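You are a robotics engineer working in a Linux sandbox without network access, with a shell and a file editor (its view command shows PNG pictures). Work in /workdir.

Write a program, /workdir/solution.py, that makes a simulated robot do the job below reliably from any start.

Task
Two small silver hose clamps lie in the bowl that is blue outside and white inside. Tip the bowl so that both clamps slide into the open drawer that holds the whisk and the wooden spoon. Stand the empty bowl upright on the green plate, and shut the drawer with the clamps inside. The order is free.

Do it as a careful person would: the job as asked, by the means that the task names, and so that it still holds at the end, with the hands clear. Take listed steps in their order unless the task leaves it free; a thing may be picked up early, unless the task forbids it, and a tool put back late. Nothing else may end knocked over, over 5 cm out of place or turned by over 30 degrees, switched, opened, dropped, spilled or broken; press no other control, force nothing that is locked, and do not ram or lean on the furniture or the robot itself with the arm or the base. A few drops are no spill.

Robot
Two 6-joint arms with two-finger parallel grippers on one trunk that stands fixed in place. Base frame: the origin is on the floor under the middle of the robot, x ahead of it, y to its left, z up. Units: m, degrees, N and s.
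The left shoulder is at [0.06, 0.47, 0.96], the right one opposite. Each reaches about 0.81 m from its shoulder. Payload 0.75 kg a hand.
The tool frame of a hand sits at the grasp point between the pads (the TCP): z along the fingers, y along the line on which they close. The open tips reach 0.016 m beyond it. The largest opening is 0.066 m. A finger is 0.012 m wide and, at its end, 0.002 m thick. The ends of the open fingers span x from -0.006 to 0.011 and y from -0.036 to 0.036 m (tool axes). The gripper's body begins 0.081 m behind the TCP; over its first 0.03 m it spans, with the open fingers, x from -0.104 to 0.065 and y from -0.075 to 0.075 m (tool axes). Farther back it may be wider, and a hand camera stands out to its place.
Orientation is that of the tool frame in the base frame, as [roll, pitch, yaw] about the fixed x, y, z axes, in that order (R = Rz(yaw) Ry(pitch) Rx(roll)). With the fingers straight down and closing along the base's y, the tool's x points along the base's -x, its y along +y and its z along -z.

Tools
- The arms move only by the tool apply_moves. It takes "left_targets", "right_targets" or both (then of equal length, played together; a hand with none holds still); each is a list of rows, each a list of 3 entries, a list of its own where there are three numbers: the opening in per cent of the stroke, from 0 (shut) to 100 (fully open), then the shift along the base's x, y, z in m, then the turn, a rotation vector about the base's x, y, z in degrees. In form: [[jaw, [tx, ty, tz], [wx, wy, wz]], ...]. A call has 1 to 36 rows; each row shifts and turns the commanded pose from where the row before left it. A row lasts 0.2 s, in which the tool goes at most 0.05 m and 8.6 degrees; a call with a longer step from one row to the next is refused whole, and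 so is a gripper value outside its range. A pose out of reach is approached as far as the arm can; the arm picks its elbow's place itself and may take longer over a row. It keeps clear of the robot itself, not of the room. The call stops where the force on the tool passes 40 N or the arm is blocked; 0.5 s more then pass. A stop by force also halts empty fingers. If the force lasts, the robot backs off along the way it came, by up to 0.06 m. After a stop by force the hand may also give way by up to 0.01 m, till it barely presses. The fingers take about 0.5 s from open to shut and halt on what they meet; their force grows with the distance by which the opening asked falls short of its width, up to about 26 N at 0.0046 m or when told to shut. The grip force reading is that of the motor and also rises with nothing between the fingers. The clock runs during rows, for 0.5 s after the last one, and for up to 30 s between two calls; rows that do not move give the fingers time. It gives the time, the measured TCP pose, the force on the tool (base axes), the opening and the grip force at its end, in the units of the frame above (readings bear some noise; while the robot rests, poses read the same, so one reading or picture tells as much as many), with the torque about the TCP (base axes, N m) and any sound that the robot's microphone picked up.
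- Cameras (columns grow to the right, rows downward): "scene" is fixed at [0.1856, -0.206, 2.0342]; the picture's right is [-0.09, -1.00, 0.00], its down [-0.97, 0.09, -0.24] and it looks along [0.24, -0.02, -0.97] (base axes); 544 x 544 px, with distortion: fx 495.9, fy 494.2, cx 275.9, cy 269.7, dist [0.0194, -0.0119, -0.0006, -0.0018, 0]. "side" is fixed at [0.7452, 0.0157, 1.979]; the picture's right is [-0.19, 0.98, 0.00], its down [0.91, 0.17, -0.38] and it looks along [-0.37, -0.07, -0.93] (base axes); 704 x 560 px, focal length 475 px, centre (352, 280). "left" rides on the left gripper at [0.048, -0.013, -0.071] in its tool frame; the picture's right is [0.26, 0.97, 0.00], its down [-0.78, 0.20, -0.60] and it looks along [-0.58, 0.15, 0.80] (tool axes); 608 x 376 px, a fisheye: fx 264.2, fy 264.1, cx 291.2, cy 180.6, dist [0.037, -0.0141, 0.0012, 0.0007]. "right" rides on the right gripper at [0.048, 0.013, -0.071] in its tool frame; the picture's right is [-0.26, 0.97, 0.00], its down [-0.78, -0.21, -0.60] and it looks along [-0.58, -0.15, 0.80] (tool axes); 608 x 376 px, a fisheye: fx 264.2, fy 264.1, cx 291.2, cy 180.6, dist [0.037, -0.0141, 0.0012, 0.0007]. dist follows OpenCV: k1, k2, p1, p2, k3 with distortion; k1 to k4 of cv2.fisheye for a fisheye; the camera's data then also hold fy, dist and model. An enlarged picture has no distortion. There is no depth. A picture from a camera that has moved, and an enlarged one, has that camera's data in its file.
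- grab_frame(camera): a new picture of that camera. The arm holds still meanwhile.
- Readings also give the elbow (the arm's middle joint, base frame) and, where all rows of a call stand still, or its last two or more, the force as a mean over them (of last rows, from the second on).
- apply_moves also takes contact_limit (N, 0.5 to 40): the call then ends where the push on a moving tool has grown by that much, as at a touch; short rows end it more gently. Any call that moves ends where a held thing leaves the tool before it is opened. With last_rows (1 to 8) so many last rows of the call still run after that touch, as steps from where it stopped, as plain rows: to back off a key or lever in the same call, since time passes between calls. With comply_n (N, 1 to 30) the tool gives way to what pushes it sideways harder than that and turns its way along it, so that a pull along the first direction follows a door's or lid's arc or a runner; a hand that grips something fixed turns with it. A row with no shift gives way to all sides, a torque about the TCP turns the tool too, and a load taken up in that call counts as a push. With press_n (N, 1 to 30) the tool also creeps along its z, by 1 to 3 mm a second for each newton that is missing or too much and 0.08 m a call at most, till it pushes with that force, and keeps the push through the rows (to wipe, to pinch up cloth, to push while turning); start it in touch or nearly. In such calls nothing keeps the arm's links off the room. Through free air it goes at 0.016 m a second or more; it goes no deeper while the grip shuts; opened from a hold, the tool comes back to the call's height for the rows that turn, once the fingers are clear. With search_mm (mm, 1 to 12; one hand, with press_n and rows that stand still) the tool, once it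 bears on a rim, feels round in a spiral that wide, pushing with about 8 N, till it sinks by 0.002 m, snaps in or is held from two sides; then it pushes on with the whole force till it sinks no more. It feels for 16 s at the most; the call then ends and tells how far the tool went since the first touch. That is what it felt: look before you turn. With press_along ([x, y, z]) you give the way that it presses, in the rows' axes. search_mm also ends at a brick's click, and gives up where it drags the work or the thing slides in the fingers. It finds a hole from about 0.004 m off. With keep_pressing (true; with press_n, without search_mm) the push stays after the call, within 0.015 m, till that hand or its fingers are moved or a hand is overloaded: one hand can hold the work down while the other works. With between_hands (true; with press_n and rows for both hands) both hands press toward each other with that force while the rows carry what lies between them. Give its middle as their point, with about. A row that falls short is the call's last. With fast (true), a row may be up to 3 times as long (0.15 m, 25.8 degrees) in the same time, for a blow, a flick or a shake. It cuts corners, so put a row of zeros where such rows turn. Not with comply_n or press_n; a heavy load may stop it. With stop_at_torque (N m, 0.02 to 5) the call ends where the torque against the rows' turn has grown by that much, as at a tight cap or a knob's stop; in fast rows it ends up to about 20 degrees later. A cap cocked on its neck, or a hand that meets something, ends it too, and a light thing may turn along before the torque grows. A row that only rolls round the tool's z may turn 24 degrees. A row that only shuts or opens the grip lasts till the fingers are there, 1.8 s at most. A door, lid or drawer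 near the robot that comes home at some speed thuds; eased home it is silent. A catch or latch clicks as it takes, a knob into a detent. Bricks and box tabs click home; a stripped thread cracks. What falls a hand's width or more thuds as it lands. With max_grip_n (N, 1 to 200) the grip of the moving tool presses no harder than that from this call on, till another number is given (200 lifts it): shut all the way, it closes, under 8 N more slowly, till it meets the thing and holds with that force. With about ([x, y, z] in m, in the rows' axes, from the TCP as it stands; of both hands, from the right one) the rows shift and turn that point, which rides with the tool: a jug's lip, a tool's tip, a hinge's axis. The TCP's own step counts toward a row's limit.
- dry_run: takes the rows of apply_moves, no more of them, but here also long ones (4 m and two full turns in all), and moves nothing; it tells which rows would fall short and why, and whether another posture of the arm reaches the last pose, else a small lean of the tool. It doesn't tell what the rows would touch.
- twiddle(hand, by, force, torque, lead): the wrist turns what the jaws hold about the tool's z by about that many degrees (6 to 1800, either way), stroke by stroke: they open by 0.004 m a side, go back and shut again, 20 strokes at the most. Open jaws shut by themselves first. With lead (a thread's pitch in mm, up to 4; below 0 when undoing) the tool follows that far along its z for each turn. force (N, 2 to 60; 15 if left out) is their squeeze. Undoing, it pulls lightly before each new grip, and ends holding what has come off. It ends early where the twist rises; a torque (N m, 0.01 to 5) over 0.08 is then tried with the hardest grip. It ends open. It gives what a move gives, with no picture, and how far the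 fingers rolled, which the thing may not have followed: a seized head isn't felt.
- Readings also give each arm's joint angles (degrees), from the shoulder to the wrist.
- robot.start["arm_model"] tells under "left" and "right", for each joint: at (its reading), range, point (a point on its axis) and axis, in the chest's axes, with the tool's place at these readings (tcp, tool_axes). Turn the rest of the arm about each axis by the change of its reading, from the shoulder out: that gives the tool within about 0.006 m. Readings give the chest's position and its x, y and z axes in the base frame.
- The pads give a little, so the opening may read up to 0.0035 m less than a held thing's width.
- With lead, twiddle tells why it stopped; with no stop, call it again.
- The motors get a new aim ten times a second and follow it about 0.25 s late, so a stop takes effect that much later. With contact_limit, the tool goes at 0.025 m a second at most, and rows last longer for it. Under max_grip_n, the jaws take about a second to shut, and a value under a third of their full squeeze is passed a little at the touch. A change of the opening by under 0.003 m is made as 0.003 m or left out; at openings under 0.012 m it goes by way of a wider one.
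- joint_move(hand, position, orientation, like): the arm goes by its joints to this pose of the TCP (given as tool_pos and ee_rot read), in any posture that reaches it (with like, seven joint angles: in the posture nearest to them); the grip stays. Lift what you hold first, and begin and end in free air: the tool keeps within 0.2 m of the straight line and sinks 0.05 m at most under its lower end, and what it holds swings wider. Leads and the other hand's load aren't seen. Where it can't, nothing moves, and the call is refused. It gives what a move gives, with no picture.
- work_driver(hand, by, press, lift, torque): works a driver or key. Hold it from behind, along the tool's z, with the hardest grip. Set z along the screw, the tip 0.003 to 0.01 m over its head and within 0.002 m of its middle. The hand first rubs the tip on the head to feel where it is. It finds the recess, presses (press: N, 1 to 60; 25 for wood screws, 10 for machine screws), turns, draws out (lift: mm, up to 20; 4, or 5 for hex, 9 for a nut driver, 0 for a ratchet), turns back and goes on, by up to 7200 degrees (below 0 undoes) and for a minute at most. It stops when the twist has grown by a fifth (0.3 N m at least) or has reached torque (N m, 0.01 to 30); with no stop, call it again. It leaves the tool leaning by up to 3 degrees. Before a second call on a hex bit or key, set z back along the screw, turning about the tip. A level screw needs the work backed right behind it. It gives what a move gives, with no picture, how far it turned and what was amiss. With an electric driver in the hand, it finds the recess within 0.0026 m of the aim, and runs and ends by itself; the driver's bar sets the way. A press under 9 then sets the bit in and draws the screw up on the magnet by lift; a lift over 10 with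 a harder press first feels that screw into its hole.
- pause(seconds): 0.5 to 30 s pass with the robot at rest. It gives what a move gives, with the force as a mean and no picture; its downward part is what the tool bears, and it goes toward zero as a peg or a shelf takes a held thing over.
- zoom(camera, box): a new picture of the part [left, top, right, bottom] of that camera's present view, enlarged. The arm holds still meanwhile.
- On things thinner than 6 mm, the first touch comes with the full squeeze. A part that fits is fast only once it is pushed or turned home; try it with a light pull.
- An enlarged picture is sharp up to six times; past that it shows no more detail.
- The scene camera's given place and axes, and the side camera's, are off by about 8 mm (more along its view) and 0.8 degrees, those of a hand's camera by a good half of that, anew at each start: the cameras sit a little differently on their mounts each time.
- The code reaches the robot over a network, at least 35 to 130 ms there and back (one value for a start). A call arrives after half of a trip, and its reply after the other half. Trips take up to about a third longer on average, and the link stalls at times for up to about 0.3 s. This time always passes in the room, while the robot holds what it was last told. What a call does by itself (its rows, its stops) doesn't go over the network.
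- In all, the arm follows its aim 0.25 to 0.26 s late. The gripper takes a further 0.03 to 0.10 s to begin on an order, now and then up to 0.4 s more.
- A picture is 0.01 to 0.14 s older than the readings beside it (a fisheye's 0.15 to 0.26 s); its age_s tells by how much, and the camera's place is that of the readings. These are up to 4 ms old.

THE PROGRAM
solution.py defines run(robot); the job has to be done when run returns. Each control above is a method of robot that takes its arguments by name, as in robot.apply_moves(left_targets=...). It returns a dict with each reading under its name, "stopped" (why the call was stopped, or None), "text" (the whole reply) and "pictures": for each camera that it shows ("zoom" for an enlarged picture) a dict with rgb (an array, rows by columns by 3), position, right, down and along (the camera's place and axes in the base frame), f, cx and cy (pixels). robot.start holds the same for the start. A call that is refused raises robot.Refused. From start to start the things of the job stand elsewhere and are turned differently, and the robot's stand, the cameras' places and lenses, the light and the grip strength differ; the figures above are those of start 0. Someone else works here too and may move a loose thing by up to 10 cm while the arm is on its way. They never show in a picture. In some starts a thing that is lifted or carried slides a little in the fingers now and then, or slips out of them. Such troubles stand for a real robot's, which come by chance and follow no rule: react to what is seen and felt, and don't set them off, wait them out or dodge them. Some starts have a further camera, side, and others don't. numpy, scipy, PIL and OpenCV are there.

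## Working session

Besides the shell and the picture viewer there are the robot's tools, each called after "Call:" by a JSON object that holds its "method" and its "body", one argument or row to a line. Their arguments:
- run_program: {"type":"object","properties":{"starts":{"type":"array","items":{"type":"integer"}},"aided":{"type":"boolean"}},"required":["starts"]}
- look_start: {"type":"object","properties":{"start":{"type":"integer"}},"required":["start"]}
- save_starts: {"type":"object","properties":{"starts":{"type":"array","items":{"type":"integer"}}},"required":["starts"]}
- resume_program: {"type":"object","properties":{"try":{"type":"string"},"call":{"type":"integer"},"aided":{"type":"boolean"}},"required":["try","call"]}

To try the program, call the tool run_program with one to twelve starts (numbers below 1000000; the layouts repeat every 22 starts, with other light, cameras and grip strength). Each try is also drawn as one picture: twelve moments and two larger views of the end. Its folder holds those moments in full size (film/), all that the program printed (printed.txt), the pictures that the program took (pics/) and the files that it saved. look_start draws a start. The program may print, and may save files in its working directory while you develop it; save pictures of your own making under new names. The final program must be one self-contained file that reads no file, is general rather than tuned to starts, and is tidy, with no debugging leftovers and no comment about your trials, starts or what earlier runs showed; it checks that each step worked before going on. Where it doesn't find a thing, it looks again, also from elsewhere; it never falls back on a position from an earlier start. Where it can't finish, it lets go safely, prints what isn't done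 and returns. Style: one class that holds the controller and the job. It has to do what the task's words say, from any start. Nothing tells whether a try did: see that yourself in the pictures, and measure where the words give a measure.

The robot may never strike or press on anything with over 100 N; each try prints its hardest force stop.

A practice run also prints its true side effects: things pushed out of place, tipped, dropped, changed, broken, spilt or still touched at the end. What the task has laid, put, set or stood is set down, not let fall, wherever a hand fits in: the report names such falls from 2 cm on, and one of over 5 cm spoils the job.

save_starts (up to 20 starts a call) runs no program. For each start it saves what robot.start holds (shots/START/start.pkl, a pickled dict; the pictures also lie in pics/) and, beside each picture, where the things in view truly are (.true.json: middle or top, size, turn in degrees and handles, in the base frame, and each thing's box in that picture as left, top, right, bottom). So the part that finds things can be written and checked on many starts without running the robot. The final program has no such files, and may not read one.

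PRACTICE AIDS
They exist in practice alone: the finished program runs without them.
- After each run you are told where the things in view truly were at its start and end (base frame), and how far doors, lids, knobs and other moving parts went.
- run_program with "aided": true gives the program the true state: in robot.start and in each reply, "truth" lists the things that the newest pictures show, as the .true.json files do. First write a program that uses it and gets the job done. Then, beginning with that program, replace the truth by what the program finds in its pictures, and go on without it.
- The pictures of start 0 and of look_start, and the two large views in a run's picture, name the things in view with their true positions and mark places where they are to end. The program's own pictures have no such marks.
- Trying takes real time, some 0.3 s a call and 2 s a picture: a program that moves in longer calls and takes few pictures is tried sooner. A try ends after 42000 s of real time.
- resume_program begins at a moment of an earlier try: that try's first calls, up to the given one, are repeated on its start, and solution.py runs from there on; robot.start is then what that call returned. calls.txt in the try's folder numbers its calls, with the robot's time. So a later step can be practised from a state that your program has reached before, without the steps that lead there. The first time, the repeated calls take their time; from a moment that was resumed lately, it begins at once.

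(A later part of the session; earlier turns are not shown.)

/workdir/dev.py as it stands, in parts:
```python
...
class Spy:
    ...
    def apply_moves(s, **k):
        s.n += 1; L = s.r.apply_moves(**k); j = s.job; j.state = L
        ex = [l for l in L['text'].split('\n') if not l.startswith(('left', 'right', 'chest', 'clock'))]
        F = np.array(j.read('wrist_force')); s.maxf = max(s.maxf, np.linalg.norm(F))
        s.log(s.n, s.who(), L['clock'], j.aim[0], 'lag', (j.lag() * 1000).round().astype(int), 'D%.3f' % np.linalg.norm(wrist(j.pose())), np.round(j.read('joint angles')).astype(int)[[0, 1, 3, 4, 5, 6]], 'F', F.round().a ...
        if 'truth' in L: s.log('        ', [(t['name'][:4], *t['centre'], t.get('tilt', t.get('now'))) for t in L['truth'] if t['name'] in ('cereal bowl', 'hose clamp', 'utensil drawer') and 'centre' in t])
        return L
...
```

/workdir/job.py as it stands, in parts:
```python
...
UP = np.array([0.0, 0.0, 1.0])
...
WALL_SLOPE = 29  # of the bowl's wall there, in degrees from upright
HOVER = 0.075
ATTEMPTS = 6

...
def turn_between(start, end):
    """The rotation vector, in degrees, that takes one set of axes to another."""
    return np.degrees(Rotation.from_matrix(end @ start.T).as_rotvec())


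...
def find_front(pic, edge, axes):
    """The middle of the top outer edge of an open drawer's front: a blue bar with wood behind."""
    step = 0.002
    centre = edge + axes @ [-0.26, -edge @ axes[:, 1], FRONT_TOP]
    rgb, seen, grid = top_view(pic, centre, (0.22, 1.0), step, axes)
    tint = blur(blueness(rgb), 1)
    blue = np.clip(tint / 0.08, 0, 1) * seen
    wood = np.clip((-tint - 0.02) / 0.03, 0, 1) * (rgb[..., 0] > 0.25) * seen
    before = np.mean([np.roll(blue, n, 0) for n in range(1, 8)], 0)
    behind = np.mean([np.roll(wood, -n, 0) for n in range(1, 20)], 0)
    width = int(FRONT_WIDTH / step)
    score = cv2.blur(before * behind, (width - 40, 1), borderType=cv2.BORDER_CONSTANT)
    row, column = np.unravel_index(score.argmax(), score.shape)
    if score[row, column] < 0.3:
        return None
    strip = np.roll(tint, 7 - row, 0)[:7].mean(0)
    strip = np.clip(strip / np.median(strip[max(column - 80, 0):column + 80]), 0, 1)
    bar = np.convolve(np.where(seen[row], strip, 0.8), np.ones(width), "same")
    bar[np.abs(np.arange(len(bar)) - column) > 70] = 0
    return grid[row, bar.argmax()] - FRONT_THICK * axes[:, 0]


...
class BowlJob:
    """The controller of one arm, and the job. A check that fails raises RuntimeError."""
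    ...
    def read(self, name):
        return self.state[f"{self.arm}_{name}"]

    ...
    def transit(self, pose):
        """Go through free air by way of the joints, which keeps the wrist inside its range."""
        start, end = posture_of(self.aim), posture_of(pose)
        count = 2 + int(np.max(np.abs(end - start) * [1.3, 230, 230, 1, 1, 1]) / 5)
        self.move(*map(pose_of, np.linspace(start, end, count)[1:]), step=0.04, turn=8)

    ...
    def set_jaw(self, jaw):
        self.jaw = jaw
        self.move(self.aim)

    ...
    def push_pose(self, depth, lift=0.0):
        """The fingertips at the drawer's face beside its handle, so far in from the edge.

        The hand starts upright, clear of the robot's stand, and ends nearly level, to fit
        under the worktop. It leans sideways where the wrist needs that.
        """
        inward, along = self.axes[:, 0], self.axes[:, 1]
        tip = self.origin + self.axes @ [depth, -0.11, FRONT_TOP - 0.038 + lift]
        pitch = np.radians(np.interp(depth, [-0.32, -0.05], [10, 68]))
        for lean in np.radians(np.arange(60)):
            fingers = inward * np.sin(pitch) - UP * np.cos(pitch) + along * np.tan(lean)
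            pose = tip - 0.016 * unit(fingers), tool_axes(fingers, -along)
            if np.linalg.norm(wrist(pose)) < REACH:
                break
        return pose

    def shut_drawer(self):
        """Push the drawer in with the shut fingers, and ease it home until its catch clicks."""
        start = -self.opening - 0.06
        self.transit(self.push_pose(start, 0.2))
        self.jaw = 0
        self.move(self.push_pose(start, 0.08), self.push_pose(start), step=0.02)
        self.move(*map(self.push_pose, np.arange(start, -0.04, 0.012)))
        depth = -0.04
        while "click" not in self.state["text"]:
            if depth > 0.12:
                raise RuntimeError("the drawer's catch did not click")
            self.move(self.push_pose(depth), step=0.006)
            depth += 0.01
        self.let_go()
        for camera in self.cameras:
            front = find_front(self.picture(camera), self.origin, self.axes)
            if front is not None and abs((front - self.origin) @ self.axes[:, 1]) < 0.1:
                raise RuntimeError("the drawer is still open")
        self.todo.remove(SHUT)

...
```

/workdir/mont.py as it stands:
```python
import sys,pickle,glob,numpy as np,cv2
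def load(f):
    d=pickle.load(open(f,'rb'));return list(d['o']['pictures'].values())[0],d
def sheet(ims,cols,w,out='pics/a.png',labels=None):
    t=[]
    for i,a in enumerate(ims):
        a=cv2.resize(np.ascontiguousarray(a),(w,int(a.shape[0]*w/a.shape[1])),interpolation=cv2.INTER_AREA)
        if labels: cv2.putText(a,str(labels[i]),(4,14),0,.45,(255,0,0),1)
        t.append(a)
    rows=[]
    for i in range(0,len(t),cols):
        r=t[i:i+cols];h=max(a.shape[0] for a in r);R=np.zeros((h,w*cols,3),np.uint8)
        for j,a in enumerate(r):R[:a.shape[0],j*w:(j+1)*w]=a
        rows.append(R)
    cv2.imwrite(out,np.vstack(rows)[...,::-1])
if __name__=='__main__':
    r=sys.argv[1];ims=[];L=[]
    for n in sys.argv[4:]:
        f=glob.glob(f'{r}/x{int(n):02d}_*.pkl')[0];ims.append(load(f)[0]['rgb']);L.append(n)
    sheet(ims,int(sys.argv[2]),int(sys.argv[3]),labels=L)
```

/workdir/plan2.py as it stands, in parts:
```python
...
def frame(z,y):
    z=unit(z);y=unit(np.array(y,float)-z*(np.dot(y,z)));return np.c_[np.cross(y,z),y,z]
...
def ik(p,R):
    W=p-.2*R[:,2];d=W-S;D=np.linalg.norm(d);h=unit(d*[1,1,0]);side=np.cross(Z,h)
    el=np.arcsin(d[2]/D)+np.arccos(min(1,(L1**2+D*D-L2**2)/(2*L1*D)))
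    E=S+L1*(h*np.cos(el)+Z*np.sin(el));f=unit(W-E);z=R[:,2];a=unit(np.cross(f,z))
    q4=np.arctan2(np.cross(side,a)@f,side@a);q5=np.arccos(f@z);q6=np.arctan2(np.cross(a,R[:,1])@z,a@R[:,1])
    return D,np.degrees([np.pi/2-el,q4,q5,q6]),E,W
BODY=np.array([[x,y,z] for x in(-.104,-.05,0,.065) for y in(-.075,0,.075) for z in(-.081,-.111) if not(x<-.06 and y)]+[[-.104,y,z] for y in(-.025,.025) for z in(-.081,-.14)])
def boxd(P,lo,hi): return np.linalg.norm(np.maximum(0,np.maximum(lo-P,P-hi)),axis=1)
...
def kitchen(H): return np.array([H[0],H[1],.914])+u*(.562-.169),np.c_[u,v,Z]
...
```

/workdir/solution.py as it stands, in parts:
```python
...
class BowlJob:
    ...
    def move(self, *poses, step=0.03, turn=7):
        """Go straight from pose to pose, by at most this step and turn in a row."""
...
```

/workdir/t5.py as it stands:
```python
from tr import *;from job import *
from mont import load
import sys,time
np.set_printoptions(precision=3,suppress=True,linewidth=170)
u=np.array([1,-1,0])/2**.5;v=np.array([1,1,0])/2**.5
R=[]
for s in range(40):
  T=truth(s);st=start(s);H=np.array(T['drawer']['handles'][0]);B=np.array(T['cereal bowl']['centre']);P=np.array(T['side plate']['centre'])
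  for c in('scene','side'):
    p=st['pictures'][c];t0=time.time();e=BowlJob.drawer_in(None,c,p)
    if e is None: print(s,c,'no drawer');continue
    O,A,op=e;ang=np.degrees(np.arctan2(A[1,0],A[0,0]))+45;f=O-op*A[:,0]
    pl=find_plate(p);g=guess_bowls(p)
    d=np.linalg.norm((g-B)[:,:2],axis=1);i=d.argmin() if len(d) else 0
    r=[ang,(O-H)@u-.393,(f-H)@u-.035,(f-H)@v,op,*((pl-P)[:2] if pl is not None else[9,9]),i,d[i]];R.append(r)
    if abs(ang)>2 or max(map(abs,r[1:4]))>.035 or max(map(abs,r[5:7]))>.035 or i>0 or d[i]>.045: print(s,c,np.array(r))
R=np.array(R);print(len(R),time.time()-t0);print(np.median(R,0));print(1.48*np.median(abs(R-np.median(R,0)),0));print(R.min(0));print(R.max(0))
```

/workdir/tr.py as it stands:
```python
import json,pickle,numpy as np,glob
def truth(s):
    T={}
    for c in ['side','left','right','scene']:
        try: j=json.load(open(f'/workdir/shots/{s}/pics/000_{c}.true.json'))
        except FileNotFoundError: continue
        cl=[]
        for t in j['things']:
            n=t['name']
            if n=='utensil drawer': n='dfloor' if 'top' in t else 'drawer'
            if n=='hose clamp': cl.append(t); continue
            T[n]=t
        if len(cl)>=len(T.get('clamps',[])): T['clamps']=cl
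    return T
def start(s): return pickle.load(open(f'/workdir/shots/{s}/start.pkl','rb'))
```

Call:
{"method": "run_program", "body": {
  "starts": [4,5,9],
  "aided": true
}}

```text
start 4: the program ran to its end; ended at 99 s after 55 calls; force stops 0; side effects: none; picture: runs/009_start4/film.png
truly, at the start (base frame, m): cereal bowl middle [0.658, -0.304, 0.948], turned -135.0 degrees; utensil drawer top [0.55, -0.086, 0.701], turned -135.0 degrees; hose clamp middle [0.655, -0.306, 0.928], turned -135.0 degrees; hose clamp middle [0.648, -0.314, 0.928], turned -135.0 degrees; side plate middle [0.491, -0.531, 0.924], turned 133.0 degrees; utensil drawer middle [0.521, -0.057, 0.727], slid to 0.38 (shut 0.0, open 0.42)
truly, at the end (base frame, m): cereal bowl middle [0.489, -0.527, 0.954], turned -166.0 degrees; side plate middle [0.491, -0.531, 0.924], turned 133.0 degrees; utensil drawer middle [0.789, -0.326, 0.727], slid to 0.0 (shut 0.0, open 0.42); mug middle [0.442, -0.838, 0.961], turned -165.0 degrees; teacup middle [0.396, -0.997, 0.945], turned 5.0 degrees; towel drawer middle [0.316, -0.797, 0.725], slid to 0.0 (shut 0.0, open 0.42)
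truly, parts that move: utensil drawer slides from 0 (shut) to 420 (open) mm: 380 at the start, -0 to 380 on the way, 0 at the end; towel drawer slides from 0 (shut) to 420 (open) mm: 0 at the start, 0 to 0 on the way, 0 at the end; supply cupboard door turns from 0 (shut) to 105 (open) degrees: 0 at the start, 0 to 0 on the way, 0 at the end
Done.
t 99.2 maxF 24

start 5: the program ran to its end; ended at 194 s after 74 calls; force stops 0; side effects: none; picture: runs/009_start5/film.png
truly, at the start (base frame, m): cereal bowl middle [0.658, -0.304, 0.948], turned -135.0 degrees; utensil drawer top [0.55, -0.086, 0.701], turned -135.0 degrees; hose clamp middle [0.656, -0.306, 0.928], turned -135.0 degrees; hose clamp middle [0.648, -0.314, 0.928], turned -135.0 degrees; side plate middle [0.464, -0.543, 0.924], turned -147.0 degrees; utensil drawer middle [0.521, -0.057, 0.727], slid to 0.38 (shut 0.0, open 0.42)
truly, at the end (base frame, m): cereal bowl middle [0.46, -0.542, 0.954], turned -159.0 degrees; utensil drawer top [0.55, -0.086, 0.701], turned -135.0 degrees; hose clamp middle [0.444, -0.082, 0.707], turned 134.0 degrees; hose clamp middle [0.436, -0.074, 0.707], turned 133.0 degrees; side plate middle [0.464, -0.543, 0.924], turned -147.0 degrees; utensil drawer middle [0.521, -0.057, 0.727], slid to 0.38 (shut 0.0, open 0.42); mug middle [0.442, -0.838, 0.961], turned -165.0 degrees; teacup middle [0.396, -0.997, 0.945], turned 5.0 degrees
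truly, parts that move: utensil drawer slides from 0 (shut) to 420 (open) mm: 380 at the start, 380 to 380 on the way, 380 at the end; towel drawer slides from 0 (shut) to 420 (open) mm: 0 at the start, 0 to 0 on the way, 0 at the end
Trouble: the arm stopped: out of reach.
Trouble: the arm stopped: out of reach.
Trouble: the arm stopped: out of reach.
Trouble: the arm stopped: out of reach.
Trouble: the arm stopped: out of reach.
Trouble: the arm stopped: out of reach.
Stopped: no success in 6 attempts.
Not done: drawer shut.
t 194.2 maxF 24

start 9: the program ran to its end; ended at 98 s after 55 calls; force stops 0; side effects: none; picture: runs/009_start9/film.png
truly, at the start (base frame, m): cereal bowl middle [0.693, -0.339, 0.948], turned -135.0 degrees; utensil drawer top [0.585, -0.122, 0.701], turned -135.0 degrees; hose clamp middle [0.691, -0.342, 0.928], turned -135.0 degrees; hose clamp middle [0.683, -0.349, 0.928], turned -135.0 degrees; side plate middle [0.513, -0.499, 0.924], turned -137.0 degrees; utensil drawer middle [0.556, -0.092, 0.727], slid to 0.38 (shut 0.0, open 0.42)
truly, at the end (base frame, m): cereal bowl middle [0.507, -0.494, 0.954], turned -137.0 degrees; side plate middle [0.513, -0.499, 0.924], turned -137.0 degrees; utensil drawer middle [0.825, -0.361, 0.727], slid to 0.0 (shut 0.0, open 0.42); mug middle [0.477, -0.873, 0.961], turned -165.0 degrees
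truly, parts that move: utensil drawer slides from 0 (shut) to 420 (open) mm: 380 at the start, 0 to 380 on the way, 0 at the end; towel drawer slides from 0 (shut) to 420 (open) mm: 0 at the start, 0 to 0 on the way, 0 at the end; supply cupboard door turns from 0 (shut) to 105 (open) degrees: 0 at the start, 0 to 0 on the way, 0 at the end
Done.
t 97.9 maxF 24
```

```bash
cd /workdir && grep -v '^         ' runs/009_start5/log.txt | cut -c1-220 | head -95
```

```text
1 seek scene
     guess_bowls [[0.65, -0.31], [0.42, -0.11], [0.96, 0.06], [0.78, 0.44]]
2 zoom {'camera': 'scene', 'box': [319, 253, 426, 359]}
     find_bowl [ 0.649 -0.307  0.982]
3 let_go/transit 5.2 [ 0.221 -0.662  1.15 ] lag [ 3 -3 -1] D0.467 [-50 -17  91   1 107 -50] F [ 8 -9  9] gap 0.0661 0.0  
4 survey/seek scene
     find_front [0.357 0.082 0.83 ]
5 survey scene
6 survey side
7 tip_and_stand_bowl/seek scene
     find_plate [ 0.454 -0.548  0.988]
8 tip_and_stand_bowl/take_bowl/seek scene
     guess_bowls [[0.65, -0.31], [0.42, -0.11], [0.96, 0.06], [0.78, 0.44]]
9 zoom {'camera': 'scene', 'box': [319, 253, 426, 359]}
     find_bowl [ 0.649 -0.307  0.982]
10 tip_and_stand_bowl/take_bowl/transit 12.4 [ 0.518 -0.343  1.073] lag [-4 -1 -3] D0.473 [16  3 89 -1 60 91] F [-15  -6  -7] gap 0.0661 0.1  
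11 tip_and_stand_bowl/take_bowl/bowl_ahead right
     find_bowl [ 0.662 -0.299  0.982]
12 tip_and_stand_bowl/take_bowl 13.6 [ 0.561 -0.328  1.028] lag [-4 -1 -4] D0.486 [16 13 84 -1 55 91] F [-17  -5  -5] gap 0.0661 0.0  
13 tip_and_stand_bowl/take_bowl/bowl_ahead right
     find_bowl [ 0.662 -0.301  0.982]
14 tip_and_stand_bowl/take_bowl 15.5 [ 0.598 -0.319  0.958] lag [-6  0 -4] D0.489 [16 23 84 -1 46 91] F [-19  -5  -1] gap 0.0458 0.1  
15 tip_and_stand_bowl/take_bowl/settle 16.5 [ 0.605 -0.319  0.962] lag [-5  1 -5] D0.496 [16 24 81 -1 47 91] F [-20  -4  -3] gap 0.0458 0.0  
16 tip_and_stand_bowl/take_bowl/set_jaw 17.4 [ 0.605 -0.319  0.962] lag [-5  1 -8] D0.497 [16 24 81 -1 47 91] F [-13  -3   1] gap 0.0084 33.2  
17 tip_and_stand_bowl/take_bowl 19.2 [ 0.598 -0.319  1.033] lag [ -1  -1 -38] D0.520 [16 24 73 -1 58 91] F [  1   0 -14] gap 0.0084 33.0  
18 tip_and_stand_bowl/pour 27.0 [ 0.523 -0.078  0.972] lag [-37 -43  -8] D0.529 [ 42  28  70  -9  65 -62] F [-15 -17  -8] gap 0.0084 32.6  
19 tip_and_stand_bowl/pour 28.1 [ 0.523 -0.078  0.972] lag [-5 -4 -9] D0.529 [ 45  31  70 -20  50 -53] F [-7 -8 -2] gap 0.0084 33.4  
20 tip_and_stand_bowl/pour 33.1 [ 0.46  -0.054  0.995] lag [  1   0 -30] D0.414 [  60   30  105 -126   56   54] F [ 10  15 -11] gap 0.008 32.8  ['heard: thud']
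21 tip_and_stand_bowl/carry_to 40.9 [ 0.389 -0.535  1.039] lag [-38 310 -26] D0.460 [33  6 92 14 85 -6] F [17 12  2] gap 0.008 33.0  
22 tip_and_stand_bowl/carry_to 46.8 [ 0.389 -0.535  1.039] lag [ -1  -1 -11] D0.348 [-11 -21 121   0  53  90] F [16 -3  2] gap 0.008 33.0  
23 tip_and_stand_bowl right
     marks_in_bowl 0.0
24 tip_and_stand_bowl/plate_below scene
     find_plate [ 0.453 -0.549  0.988]
25 zoom {'camera': 'scene', 'box': [236, 359, 352, 475]}
     find_bowl [ 0.442 -0.555  1.049]
26 tip_and_stand_bowl 47.9 [ 0.4   -0.531  1.039] lag [-8 -2 -7] D0.350 [-10 -20 121  -1  52  91] F [-13   0  -9] gap 0.008 33.4  
27 tip_and_stand_bowl/plate_below scene
     find_plate [ 0.453 -0.549  0.988]
28 zoom {'camera': 'scene', 'box': [237, 358, 354, 475]}
     find_bowl [ 0.447 -0.55   1.054]
29 tip_and_stand_bowl/set_down 49.7 [ 0.399 -0.532  0.994] lag [-4 -1  2] D0.323 [-10 -19 127  -1  43  91] F [ 0 -2  5] gap 0.008 32.7  
30 tip_and_stand_bowl/set_down 51.5 [ 0.403 -0.532  0.967] lag [-4 -1  1] D0.309 [-10 -16 130  -2  37  92] F [ 1 -1  6] gap 0.008 32.8  
31 tip_and_stand_bowl/set_down 52.2 [ 0.403 -0.532  0.963] lag [-4 -1  2] D0.307 [-10 -16 130  -2  37  92] F [ 1 -1  5] gap 0.008 33.2  
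32 tip_and_stand_bowl/set_down 53.0 [ 0.403 -0.532  0.959] lag [-4 -1  1] D0.305 [-10 -15 131  -2  36  92] F [ 1 -2  7] gap 0.008 33.1  
33 tip_and_stand_bowl/set_down 53.8 [ 0.403 -0.532  0.955] lag [-2 -1  4] D0.303 [-10 -15 131  -2  34  92] F [ 0 -1 10] gap 0.008 33.1  
34 tip_and_stand_bowl/set_down 54.5 [ 0.403 -0.532  0.951] lag [ 0 -1  8] D0.302 [-10 -15 131  -2  34  92] F [-2  0 14] gap 0.008 33.1  
35 tip_and_stand_bowl/set_down 55.3 [ 0.403 -0.532  0.947] lag [ 1 -1 12] D0.301 [-10 -15 132  -2  33  92] F [-2  0 18] gap 0.008 32.8  
36 tip_and_stand_bowl/set_down/set_jaw 57.1 [ 0.403 -0.532  0.947] lag [ 1 -1 12] D0.301 [-10 -15 132  -2  33  92] F [2 0 2] gap 0.036 0.0  
37 tip_and_stand_bowl/let_go 58.9 [ 0.365 -0.525  1.017] lag [ -4  -2 -10] D0.311 [-10 -26 129  -2  49  92] F [  2   0 -11] gap 0.036 0.0  
38 tip_and_stand_bowl/let_go 60.0 [ 0.365 -0.525  1.084] lag [ -1  -2 -11] D0.364 [-10 -27 118  -2  62  92] F [ 2 -2 -9] gap 0.036 0.1  
39 tip_and_stand_bowl/let_go/transit 66.4 [ 0.221 -0.662  1.15 ] lag [-2 -1 -1] D0.462 [-51 -18  92   1 107 -51] F [ -6   9 -14] gap 0.0661 0.0  
40 tip_and_stand_bowl/seek scene
     find_plate [ 0.454 -0.548  0.988]
     guess_bowls [[0.42, -0.11], [0.45, -0.55], [0.96, 0.06], [0.48, -0.06]]
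41 zoom {'camera': 'scene', 'box': [224, 175, 330, 281]}
     find_bowl None
42 zoom {'camera': 'scene', 'box': [236, 358, 344, 467]}
     find_bowl [ 0.45  -0.548  0.982]
43 zoom {'camera': 'scene', 'box': [236, 358, 346, 468]}
     find_bowl [ 0.45  -0.547  0.988]
44 clamps_show_in_drawer/<genexpr> scene
     changed_area 0.002116
45 shut_drawer/transit 74.6 [0.23  0.043 1.006] lag [-2 -6 -4] D0.524 [ 80  24  72 -23  69 -52] F [ -4 -21  -5] gap 0.0661 0.1  
46 shut_drawer 77.2 [0.233 0.046 0.807] lag [-5 -6 11] D0.525 [ 77  43  71 -15  63 -53] F [ -6 -21   3] gap 0.0 25.8  
47 let_go 78.9 [0.207 0.036 0.896] lag [  3  -1 -22] D0.531 [ 79  39  69 -15  72 -53] F [ 1 -1 -9] gap 0.036 0.1  
48 let_go 80.9 [ 0.19  -0.052  1.084] lag [  6  10 -17] D0.534 [ 78  16  68 -14  94 -59] F [ 0 -1 -8] gap 0.036 0.1  
49 let_go/transit 88.2 [ 0.221 -0.662  1.15 ] lag [7 1 2] D0.467 [-48 -17  90  -1 107 -48] F [10 -9  9] gap 0.0661 0.2  
50 shut_drawer/transit 95.6 [0.23  0.043 1.006] lag [ 3 -1 -1] D0.527 [ 79  25  70 -24  69 -52] F [ -4 -21  -5] gap 0.0661 0.2  
51 shut_drawer 98.2 [0.233 0.046 0.807] lag [1 0 7] D0.528 [ 77  45  70 -16  62 -52] F [ -5 -21   3] gap 0.0 26.1  
52 let_go 99.9 [0.212 0.04  0.892] lag [  2  -2 -26] D0.532 [ 79  40  69 -16  70 -52] F [ -1  -1 -10] gap 0.036 0.1  
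53 let_go 102.1 [ 0.195 -0.049  1.084] lag [  5   9 -18] D0.533 [ 78  17  68 -15  93 -58] F [ 1 -1 -9] gap 0.036 0.0  
54 let_go/transit 109.5 [ 0.221 -0.662  1.15 ] lag [ 6  2 -2] D0.463 [-48 -18  92  -1 106 -48] F [ 10 -10   9] gap 0.0661 0.1  
55 shut_drawer/transit 116.8 [0.23  0.043 1.006] lag [ 2  3 -3] D0.530 [ 80  26  69 -24  69 -52] F [ -4 -21  -4] gap 0.0661 0.2  
56 shut_drawer 119.4 [0.233 0.046 0.807] lag [-2  2 10] D0.530 [ 77  45  69 -17  62 -52] F [ -5 -21   2] gap 0.0 25.9  
57 let_go 121.2 [0.208 0.039 0.894] lag [  3  -3 -25] D0.531 [ 79  39  69 -16  71 -52] F [ 0 -2 -9] gap 0.036 0.0  
58 let_go 123.1 [ 0.191 -0.049  1.084] lag [  5   8 -18] D0.533 [ 79  16  68 -15  93 -58] F [ 1 -1 -9] gap 0.036 0.0  
59 let_go/transit 130.5 [ 0.221 -0.662  1.15 ] lag [9 0 0] D0.467 [-48 -17  90   0 107 -48] F [10 -9  9] gap 0.0661 0.1  
60 shut_drawer/transit 137.9 [0.23  0.043 1.006] lag [ 4 -1 -2] D0.528 [ 79  25  70 -24  69 -52] F [ -4 -20  -5] gap 0.0661 0.1  
61 shut_drawer 140.4 [0.233 0.046 0.807] lag [ 1 -2  7] D0.527 [ 77  44  70 -16  62 -52] F [ -4 -17   3] gap 0.0 25.7  
62 let_go 142.2 [0.212 0.039 0.891] lag [  4  -3 -25] D0.531 [ 78  39  69 -16  70 -52] F [ 0 -2 -9] gap 0.036 0.1  
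63 let_go 144.4 [ 0.195 -0.05   1.084] lag [  5   8 -16] D0.533 [ 78  16  68 -15  93 -59] F [ 1 -1 -9] gap 0.036 0.1  
64 let_go/transit 151.7 [ 0.221 -0.662  1.15 ] lag [8 2 0] D0.465 [-48 -17  91   0 107 -48] F [ 10 -10   9] gap 0.0661 0.0  
65 shut_drawer/transit 159.1 [0.23  0.043 1.006] lag [ 2  1 -2] D0.529 [ 80  25  70 -24  70 -52] F [ -3 -22  -4] gap 0.0661 0.1  
66 shut_drawer 161.7 [0.233 0.046 0.807] lag [0 0 7] D0.530 [ 77  45  69 -16  63 -52] F [ -6 -22   3] gap 0.0 25.8  
67 let_go 163.4 [0.211 0.038 0.892] lag [  2  -1 -21] D0.530 [ 79  39  69 -15  70 -52] F [ 4 14 -6] gap 0.036 0.2  
68 let_go 165.6 [ 0.193 -0.05   1.084] lag [  4   8 -16] D0.532 [ 79  16  68 -14  93 -59] F [ 1 -1 -8] gap 0.036 0.0  
69 let_go/transit 172.9 [ 0.221 -0.662  1.15 ] lag [ 6 -1  2] D0.467 [-49 -17  90   0 107 -49] F [ 9 -9  8] gap 0.0661 0.0  
70 shut_drawer/transit 180.3 [0.23  0.043 1.006] lag [3 1 0] D0.529 [ 79  25  70 -24  69 -53] F [ -4 -22  -4] gap 0.0661 0.0  
71 shut_drawer 182.9 [0.233 0.046 0.807] lag [1 0 7] D0.529 [ 77  45  70 -16  62 -53] F [ -5 -21   4] gap 0.0 25.5  
72 let_go 184.6 [0.212 0.039 0.891] lag [  1  -3 -24] D0.531 [ 78  39  69 -15  71 -53] F [ 1 -1 -9] gap 0.036 0.0  
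73 let_go 186.8 [ 0.194 -0.049  1.084] lag [  3   8 -16] D0.532 [ 79  16  68 -14  93 -59] F [ 0  1 -9] gap 0.036 0.0  
74 let_go/transit 194.2 [ 0.221 -0.662  1.15 ] lag [6 0 1] D0.466 [-49 -17  90   0 107 -49] F [ 10 -10  10] gap 0.0661 0.0  
```

View /workdir/runs/009_start4/film.png

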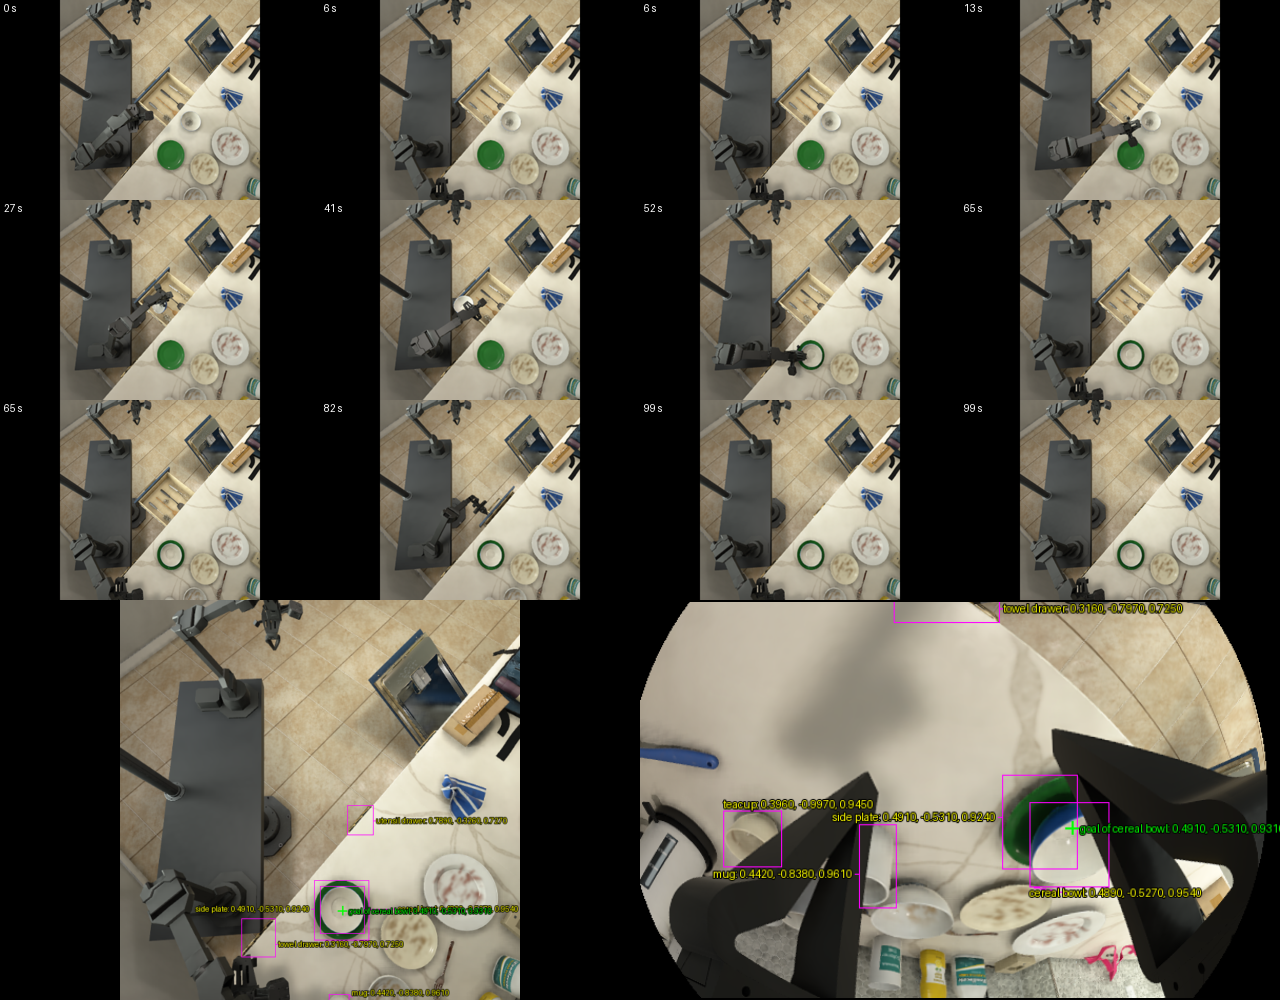

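```bash
cd /workdir && cat > plan5.py <<'E'
from plan2 import *
import itertools
def clear2(p,R,K,f):
    D,q,E,W=ik(p,R)
    P=np.vstack([p+BODY@R.T,[W,W+.06*R[:,2]],[W+(E-W)*k for k in(.2,.4,.6)]]);r=np.r_[np.zeros(len(BODY)),.05,.05,.04,.035,.035]
    O,A=K;Q=(P-O)@A
    B={'top':([0,-9,-.04],[9,9,0]),'cab':([.022,-9,-9],[9,9,0]),'front':([f,-.242,-.25],[f+.02,.242,-.084]),'handle':([f-.042,-.085,-.175],[f,.085,-.157])}
    o={k:(boxd(Q,*map(np.array,b))-r).min() for k,b in B.items()}
    P=np.vstack([P,p,p-.04*R[:,2]]);r=np.r_[r,.01,.025]
    o['base']=(boxd(P,np.array([-.2,-.6,.78]),np.array([.18,.6,.833]))-r).min()
    return D,q,o
f=-.358;out=[]
for vv,p0,u0,roll,zz in itertools.product((-.11,-.08,-.05),(-15,-5,5),(-.42,-.34),(-1,1),(-.118,)):
  res=[]
  for off in((0,0),(0,-.0707),(.035,-.035),(0,-.212)):
    K=kitchen(np.array([.351,.112])+off)
    for eu,ev in((-.025,-.025),(.03,0),(0,.025)):
      for uu in np.linspace(f-.055,.022-eu,10):
        tip=K[0]+K[1]@[uu+eu,vv+ev,zz];pit=np.radians(np.interp(uu,[u0,-.05],[p0,68]))
        for b in np.radians(np.arange(0,60,2)):
            R=frame(u*np.sin(pit)-Z*np.cos(pit)+v*np.tan(b),roll*v);p=tip-.016*R[:,2]
            if np.linalg.norm(p-.2*R[:,2]-S)<.53:break
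        res.append(clear2(p,R,K,max(f,uu+eu))+(np.degrees(b),))
  Q=np.array([r[1] for r in res]);m={k:int(1000*min(r[2][k] for r in res)) for k in res[0][2]}
  out.append((min(m.values()),vv,p0,u0,roll,m,round(max(r[3] for r in res)),Q.min(0).round(),Q.max(0).round()))
for o in sorted(out,key=lambda o:-o[0]): print(*o)
E
python3 plan5.py; python3 - <<'E'
import cv2
a=cv2.imread('/workdir/runs/009_start4/pics/000_scene.png');print(a.shape);cv2.imwrite('/workdir/pics/b.png',cv2.resize(a,None,fx=1.8,fy=1.8,interpolation=cv2.INTER_CUBIC))
E
```

```text
30 -0.11 -15 -0.42 -1 {'top': 38, 'cab': 60, 'front': 32, 'handle': 72, 'base': 30} 10 [  26. -104.   41. -105.] [ 70.  21.  81. -23.]
30 -0.11 -15 -0.42 1 {'top': 30, 'cab': 51, 'front': 34, 'handle': 73, 'base': 30} 10 [  26. -104.   41.   75.] [ 70.  21.  81. 157.]
30 -0.11 -15 -0.34 -1 {'top': 38, 'cab': 60, 'front': 30, 'handle': 72, 'base': 31} 10 [  26. -104.   41. -113.] [ 70.  23.  81. -23.]
30 -0.11 -15 -0.34 1 {'top': 30, 'cab': 51, 'front': 32, 'handle': 73, 'base': 31} 10 [  26. -104.   41.   67.] [ 70.  23.  81. 157.]
24 -0.08 -5 -0.42 1 {'top': 25, 'cab': 45, 'front': 24, 'handle': 71, 'base': 28} 22 [ 31. -99.  43.  91.] [ 70.   5.  83. 152.]
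23 -0.11 -5 -0.34 -1 {'top': 38, 'cab': 60, 'front': 36, 'handle': 72, 'base': 23} 14 [  26. -104.   42.  -98.] [ 70.   8.  81. -23.]
23 -0.11 -5 -0.34 1 {'top': 30, 'cab': 51, 'front': 37, 'handle': 73, 'base': 23} 14 [  26. -104.   42.   82.] [ 70.   8.  81. 157.]
23 -0.08 -5 -0.42 -1 {'top': 27, 'cab': 49, 'front': 23, 'handle': 70, 'base': 29} 22 [ 31. -99.  43. -89.] [ 70.   5.  83. -28.]
23 -0.08 -5 -0.34 1 {'top': 25, 'cab': 45, 'front': 23, 'handle': 71, 'base': 30} 22 [ 30. -99.  42.  82.] [ 70.   7.  83. 152.]
22 -0.11 -5 -0.42 -1 {'top': 38, 'cab': 60, 'front': 37, 'handle': 72, 'base': 22} 14 [  27. -104.   42.  -89.] [ 70.   5.  81. -23.]
22 -0.11 -5 -0.42 1 {'top': 30, 'cab': 51, 'front': 38, 'handle': 73, 'base': 22} 14 [  27. -104.   42.   91.] [ 70.   5.  81. 157.]
21 -0.08 -15 -0.42 1 {'top': 25, 'cab': 45, 'front': 21, 'handle': 71, 'base': 45} 18 [ 30. -99.  43.  77.] [ 70.  19.  83. 152.]
21 -0.08 -5 -0.34 -1 {'top': 27, 'cab': 49, 'front': 21, 'handle': 70, 'base': 31} 22 [ 30. -99.  42. -98.] [ 70.   7.  83. -28.]
19 -0.08 -15 -0.34 1 {'top': 25, 'cab': 45, 'front': 19, 'handle': 71, 'base': 47} 18 [ 30. -99.  42.  69.] [ 70.  22.  83. 152.]
18 -0.08 -15 -0.42 -1 {'top': 27, 'cab': 49, 'front': 18, 'handle': 70, 'base': 45} 18 [  30.  -99.   43. -103.] [ 70.  19.  83. -28.]
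16 -0.08 -15 -0.34 -1 {'top': 27, 'cab': 49, 'front': 16, 'handle': 70, 'base': 47} 18 [  30.  -99.   42. -111.] [ 70.  22.  83. -28.]
14 -0.11 5 -0.34 -1 {'top': 38, 'cab': 60, 'front': 40, 'handle': 72, 'base': 14} 18 [  27. -104.   44.  -83.] [ 70.  -5.  81. -23.]
14 -0.11 5 -0.34 1 {'top': 30, 'cab': 51, 'front': 40, 'handle': 73, 'base': 14} 18 [  27. -104.   44.   97.] [ 70.  -5.  81. 157.]
12 -0.11 5 -0.42 1 {'top': 30, 'cab': 51, 'front': 42, 'handle': 73, 'base': 12} 18 [  29. -104.   46.  107.] [ 70.  -6.  81. 157.]
12 -0.08 5 -0.34 -1 {'top': 27, 'cab': 49, 'front': 25, 'handle': 70, 'base': 12} 26 [ 31. -99.  44. -84.] [ 70.  -5.  83. -28.]
11 -0.08 5 -0.42 -1 {'top': 27, 'cab': 49, 'front': 26, 'handle': 70, 'base': 11} 26 [ 33. -99.  45. -74.] [ 70.  -6.  83. -28.]
11 -0.08 5 -0.34 1 {'top': 25, 'cab': 45, 'front': 26, 'handle': 71, 'base': 11} 26 [ 31. -99.  44.  96.] [ 70.  -5.  83. 152.]
9 -0.08 5 -0.42 1 {'top': 25, 'cab': 45, 'front': 27, 'handle': 71, 'base': 9} 26 [ 33. -99.  45. 106.] [ 70.  -6.  83. 152.]
9 -0.05 -5 -0.42 1 {'top': 16, 'cab': 36, 'front': 9, 'handle': 60, 'base': 20} 30 [ 35. -95.  35.  91.] [ 70.   5.  78. 147.]
9 -0.05 5 -0.34 -1 {'top': 10, 'cab': 32, 'front': 9, 'handle': 59, 'base': 16} 34 [ 35. -95.  37. -84.] [ 70.  -5.  78. -33.]
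8 -0.11 5 -0.42 -1 {'top': 38, 'cab': 60, 'front': 41, 'handle': 72, 'base': 8} 18 [  29. -104.   46.  -73.] [ 70.  -6.  81. -23.]
8 -0.05 -5 -0.42 -1 {'top': 10, 'cab': 32, 'front': 8, 'handle': 59, 'base': 27} 30 [ 35. -95.  35. -89.] [ 70.   5.  78. -33.]
8 -0.05 -5 -0.34 1 {'top': 16, 'cab': 36, 'front': 8, 'handle': 60, 'base': 21} 30 [ 34. -95.  34.  83.] [ 70.   7.  77. 147.]
8 -0.05 5 -0.34 1 {'top': 16, 'cab': 36, 'front': 12, 'handle': 60, 'base': 8} 34 [ 35. -95.  37.  96.] [ 70.  -5.  78. 147.]
7 -0.05 -15 -0.42 1 {'top': 16, 'cab': 36, 'front': 7, 'handle': 60, 'base': 40} 26 [ 34. -95.  35.  78.] [ 70.  18.  78. 147.]
7 -0.05 5 -0.42 -1 {'top': 10, 'cab': 32, 'front': 7, 'handle': 59, 'base': 10} 36 [ 37. -95.  36. -76.] [ 70.  -7.  78. -33.]
6 -0.05 -5 -0.34 -1 {'top': 10, 'cab': 32, 'front': 6, 'handle': 59, 'base': 29} 30 [ 34. -95.  34. -97.] [ 70.   7.  77. -33.]
6 -0.05 5 -0.42 1 {'top': 16, 'cab': 36, 'front': 10, 'handle': 60, 'base': 6} 36 [ 37. -95.  36. 104.] [ 70.  -7.  78. 147.]
5 -0.05 -15 -0.34 1 {'top': 16, 'cab': 36, 'front': 5, 'handle': 60, 'base': 42} 26 [ 34. -95.  34.  71.] [ 70.  21.  77. 147.]
3 -0.05 -15 -0.42 -1 {'top': 10, 'cab': 32, 'front': 3, 'handle': 59, 'base': 43} 26 [  34.  -95.   35. -102.] [ 70.  18.  78. -33.]
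2 -0.05 -15 -0.34 -1 {'top': 10, 'cab': 32, 'front': 2, 'handle': 59, 'base': 46} 26 [  34.  -95.   34. -109.] [ 70.  21.  77. -33.]
(544, 544, 3)
```

View /workdir/pics/b.png

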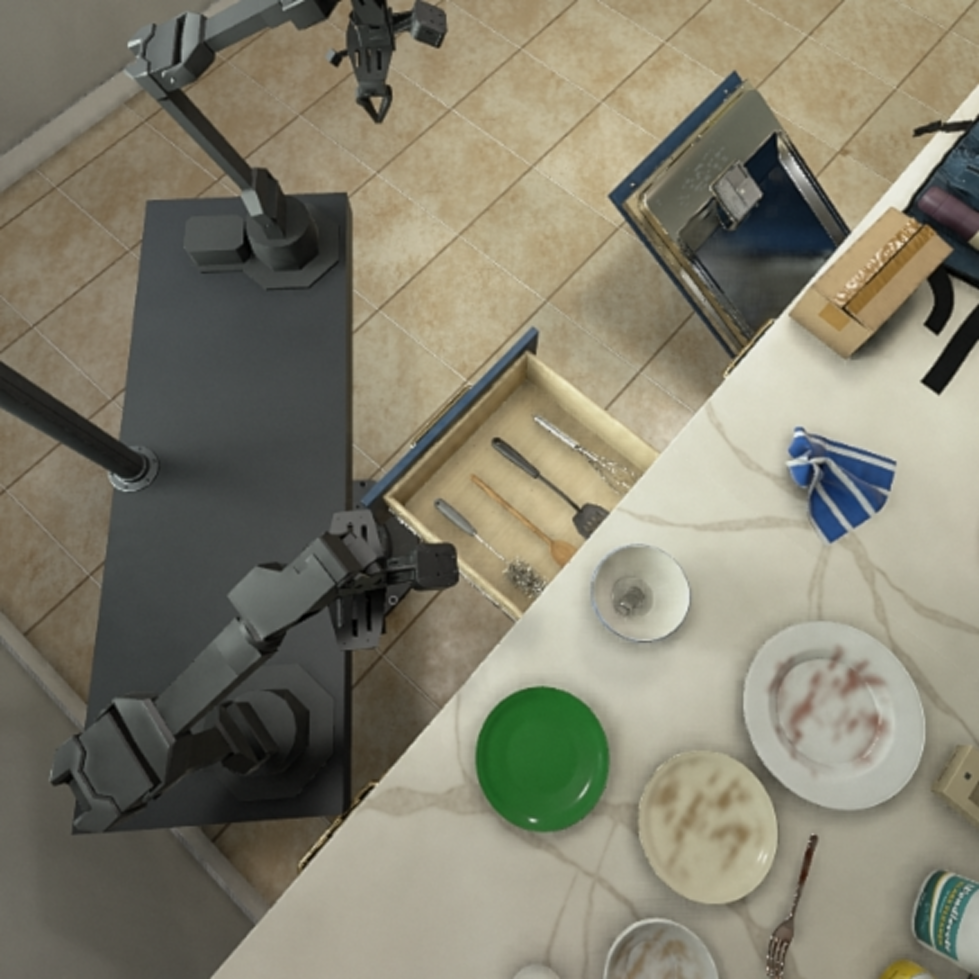

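```bash
cd /workdir && python3 - <<'E'
s=open('job.py').read()
s=s.replace("""        The hand starts upright, clear of the robot's stand, and ends nearly level, to fit
        under the worktop. It leans sideways where the wrist needs that.""","""        The hand starts leaning over the drawer, clear of the robot's stand, and ends nearly
        level, to fit under the worktop. It leans sideways where the wrist needs that.""")
s=s.replace("FRONT_TOP - 0.038 + lift","FRONT_TOP - 0.034 + lift")
s=s.replace("np.interp(depth, [-0.32, -0.05], [10, 68])","np.interp(depth, [-self.opening - STAND_OFF, -0.05], [-15, 68])")
s=s.replace("start = -self.opening - 0.06","start = -self.opening - STAND_OFF")
s=s.replace("HOVER = 0.075\n","HOVER = 0.075  # of the carried bowl\nSTAND_OFF = 0.055  # of the fingertips from the drawer's face, as they come down\n")
s=s.replace("    row, column = np.unravel_index(score.argmax(), score.shape)\n    if score[row, column] < 0.3:","    score[:8] = score[-20:] = 0\n    row, column = np.unravel_index(score.argmax(), score.shape)\n    if score[row, column] < 0.6:")
open('job.py','w').write(s)
E
cat job.py > solution.py; cat >> solution.py <<'E'
def run(robot):
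    j=BowlJob(robot);u=np.array([1,-1,0])/2**.5;v=np.array([1,1,0])/2**.5
    O=np.array([.351,.112,.914])+u*.393;j.axes=np.c_[u,v,UP];j.opening=.358;j.origin=O
    s=-j.opening-STAND_OFF
    j.transit(j.push_pose(s,.2));j.set_jaw(0)
    shown=False
    for du in(0,-.015,-.03,-.045):
        o=''
        for dv in(0,-.015,-.03,-.045):
            j.origin=O+u*du+v*dv;rows=[];a=j.aim
            for p in [j.push_pose(s,.08),j.push_pose(s)]+[j.push_pose(d) for d in np.arange(s+.03,-.2,.03)]:
                rows.append([0,(p[0]-a[0]).tolist(),turn_between(a[1],p[1]).tolist()]);a=p
            t=robot.dry_run(right_targets=rows)['text']
            print(du,dv,j.push_pose(s)[0].round(3),t[:130].replace('\n',' '))
E
```

```text
(no output)
```

Call:
{"method": "run_program", "body": {
  "starts": [5],
  "aided": true
}}

```text
start 5: the program ran to its end; ended at 7 s after 18 calls; force stops 0; side effects: none; picture: runs/010_start5/film.png
truly, at the start (base frame, m): cereal bowl middle [0.658, -0.304, 0.948], turned -135.0 degrees; utensil drawer top [0.55, -0.086, 0.701], turned -135.0 degrees; hose clamp middle [0.656, -0.306, 0.928], turned -135.0 degrees; hose clamp middle [0.648, -0.314, 0.928], turned -135.0 degrees; side plate middle [0.464, -0.543, 0.924], turned -147.0 degrees; utensil drawer middle [0.521, -0.057, 0.727], slid to 0.38 (shut 0.0, open 0.42)
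truly, at the end (base frame, m): cereal bowl middle [0.658, -0.304, 0.948], turned -135.0 degrees; utensil drawer top [0.55, -0.086, 0.701], turned -135.0 degrees; hose clamp middle [0.656, -0.306, 0.928], turned -135.0 degrees; hose clamp middle [0.648, -0.314, 0.928], turned -135.0 degrees; side plate middle [0.464, -0.543, 0.924], turned -147.0 degrees; utensil drawer middle [0.521, -0.057, 0.727], slid to 0.38 (shut 0.0, open 0.42); bottle brush middle [0.446, -0.177, 0.733], turned -45.0 degrees; wooden spoon middle [0.509, -0.113, 0.709], turned -45.0 degrees; turner middle [0.573, -0.049, 0.711], turned -45.0 degrees
truly, parts that move: utensil drawer slides from 0 (shut) to 420 (open) mm: 380 at the start, 380 to 380 on the way, 380 at the end
0 0 [0.262 0.045 0.811] every row is in reach
0 -0.015 [0.251 0.035 0.811] every row is in reach
0 -0.03 [0.241 0.024 0.811] every row is in reach
0 -0.045 [0.23  0.014 0.811] every row is in reach
-0.015 0 [0.251 0.055 0.811] every row is in reach
-0.015 -0.015 [0.241 0.045 0.811] every row is in reach
-0.015 -0.03 [0.23  0.035 0.811] every row is in reach
-0.015 -0.045 [0.22  0.024 0.811] every row is in reach
-0.03 0 [0.24  0.066 0.811] every row is in reach
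-0.03 -0.015 [0.23  0.056 0.811] every row is in reach
-0.03 -0.03 [0.22  0.045 0.811] every row is in reach
-0.03 -0.045 [0.209 0.035 0.811] every row is in reach
-0.045 0 [0.229 0.076 0.811] every row is in reach
-0.045 -0.015 [0.219 0.066 0.811] every row is in reach
-0.045 -0.03 [0.209 0.056 0.811] every row is in reach
-0.045 -0.045 [0.198 0.045 0.811] every row is in reach
```

```bash
cd /workdir && sed '/---- development only/,$d' runs/009_start5/solution.py > solution.py; cat >> solution.py <<'E'
def run(robot):
    robot.start.setdefault('pictures',{})
    j=BowlJob(robot);u=np.array([1,-1,0])/2**.5;v=np.array([1,1,0])/2**.5
    j.axes=np.c_[u,v,UP];j.opening=.362;j.origin=np.array([.357,.082,.914])+u*.362
    s=-j.opening-.06;j.aim=j.push_pose(s,.2);j.jaw=0;print(j.aim[0])
    try: j.move(j.push_pose(s, 0.08), j.push_pose(s), step=0.02)
    except RuntimeError: pass
    print([l for l in j.state['text'].split('\n') if 'reach' in l])
E
```

```text
(no output)
```

Call:
{"method": "resume_program", "body": {
  "try": "runs/009_start5",
  "call": 45,
  "aided": true
}}

```text
start 5: the program ran to its end; ended at 77 s after 1 calls; force stops 0; side effects: none; picture: runs/011_start5/film.png
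truly, at the start (base frame, m): cereal bowl middle [0.658, -0.304, 0.948], turned -135.0 degrees; utensil drawer top [0.55, -0.086, 0.701], turned -135.0 degrees; hose clamp middle [0.656, -0.306, 0.928], turned -135.0 degrees; hose clamp middle [0.648, -0.314, 0.928], turned -135.0 degrees; side plate middle [0.464, -0.543, 0.924], turned -147.0 degrees; utensil drawer middle [0.521, -0.057, 0.727], slid to 0.38 (shut 0.0, open 0.42)
truly, at the end (base frame, m): cereal bowl middle [0.46, -0.542, 0.954], turned -159.0 degrees; utensil drawer top [0.55, -0.086, 0.701], turned -135.0 degrees; hose clamp middle [0.444, -0.082, 0.707], turned 134.0 degrees; hose clamp middle [0.436, -0.074, 0.707], turned 133.0 degrees; side plate middle [0.464, -0.543, 0.924], turned -147.0 degrees; utensil drawer middle [0.521, -0.057, 0.727], slid to 0.38 (shut 0.0, open 0.42); bottle brush middle [0.446, -0.177, 0.733], turned -45.0 degrees; wooden spoon middle [0.509, -0.113, 0.709], turned -45.0 degrees; turner middle [0.573, -0.049, 0.711], turned -45.0 degrees; whisk middle [0.643, 0.021, 0.728], turned -45.0 degrees
truly, parts that move: utensil drawer slides from 0 (shut) to 420 (open) mm: 380 at the start, 380 to 380 on the way, 380 at the end; towel drawer slides from 0 (shut) to 420 (open) mm: 0 at the start, 0 to 0 on the way, 0 at the end
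[0.22990506 0.04325882 1.00603952]
["right hand out of reach, approached as far as the arm can: row 10 (row 10: the arm would meet the robot's body; short by 0.015 m and 1.0 degrees)"]
```

```bash
cd /workdir && sed -i "s/if not l.startswith(('left', 'right', 'chest', 'clock'))/if 'reach' in l or not l.startswith(('left', 'right', 'chest', 'clock'))/" dev.py && cat job.py dev.py > solution.py && python3 t5.py
```

```text
16 scene [-0.999 -0.006 -0.01  -0.011  0.362 -0.018 -0.01   1.     0.021]
80 0.4654386043548584
[ 0.16  -0.001 -0.004  0.001  0.361 -0.    -0.     0.     0.012]
[0.406 0.011 0.011 0.01  0.004 0.011 0.011 0.    0.007]
[-0.999 -0.029 -0.031 -0.026  0.35  -0.018 -0.031  0.     0.   ]
[1.32  0.022 0.022 0.024 0.368 0.027 0.034 1.    0.035]
```

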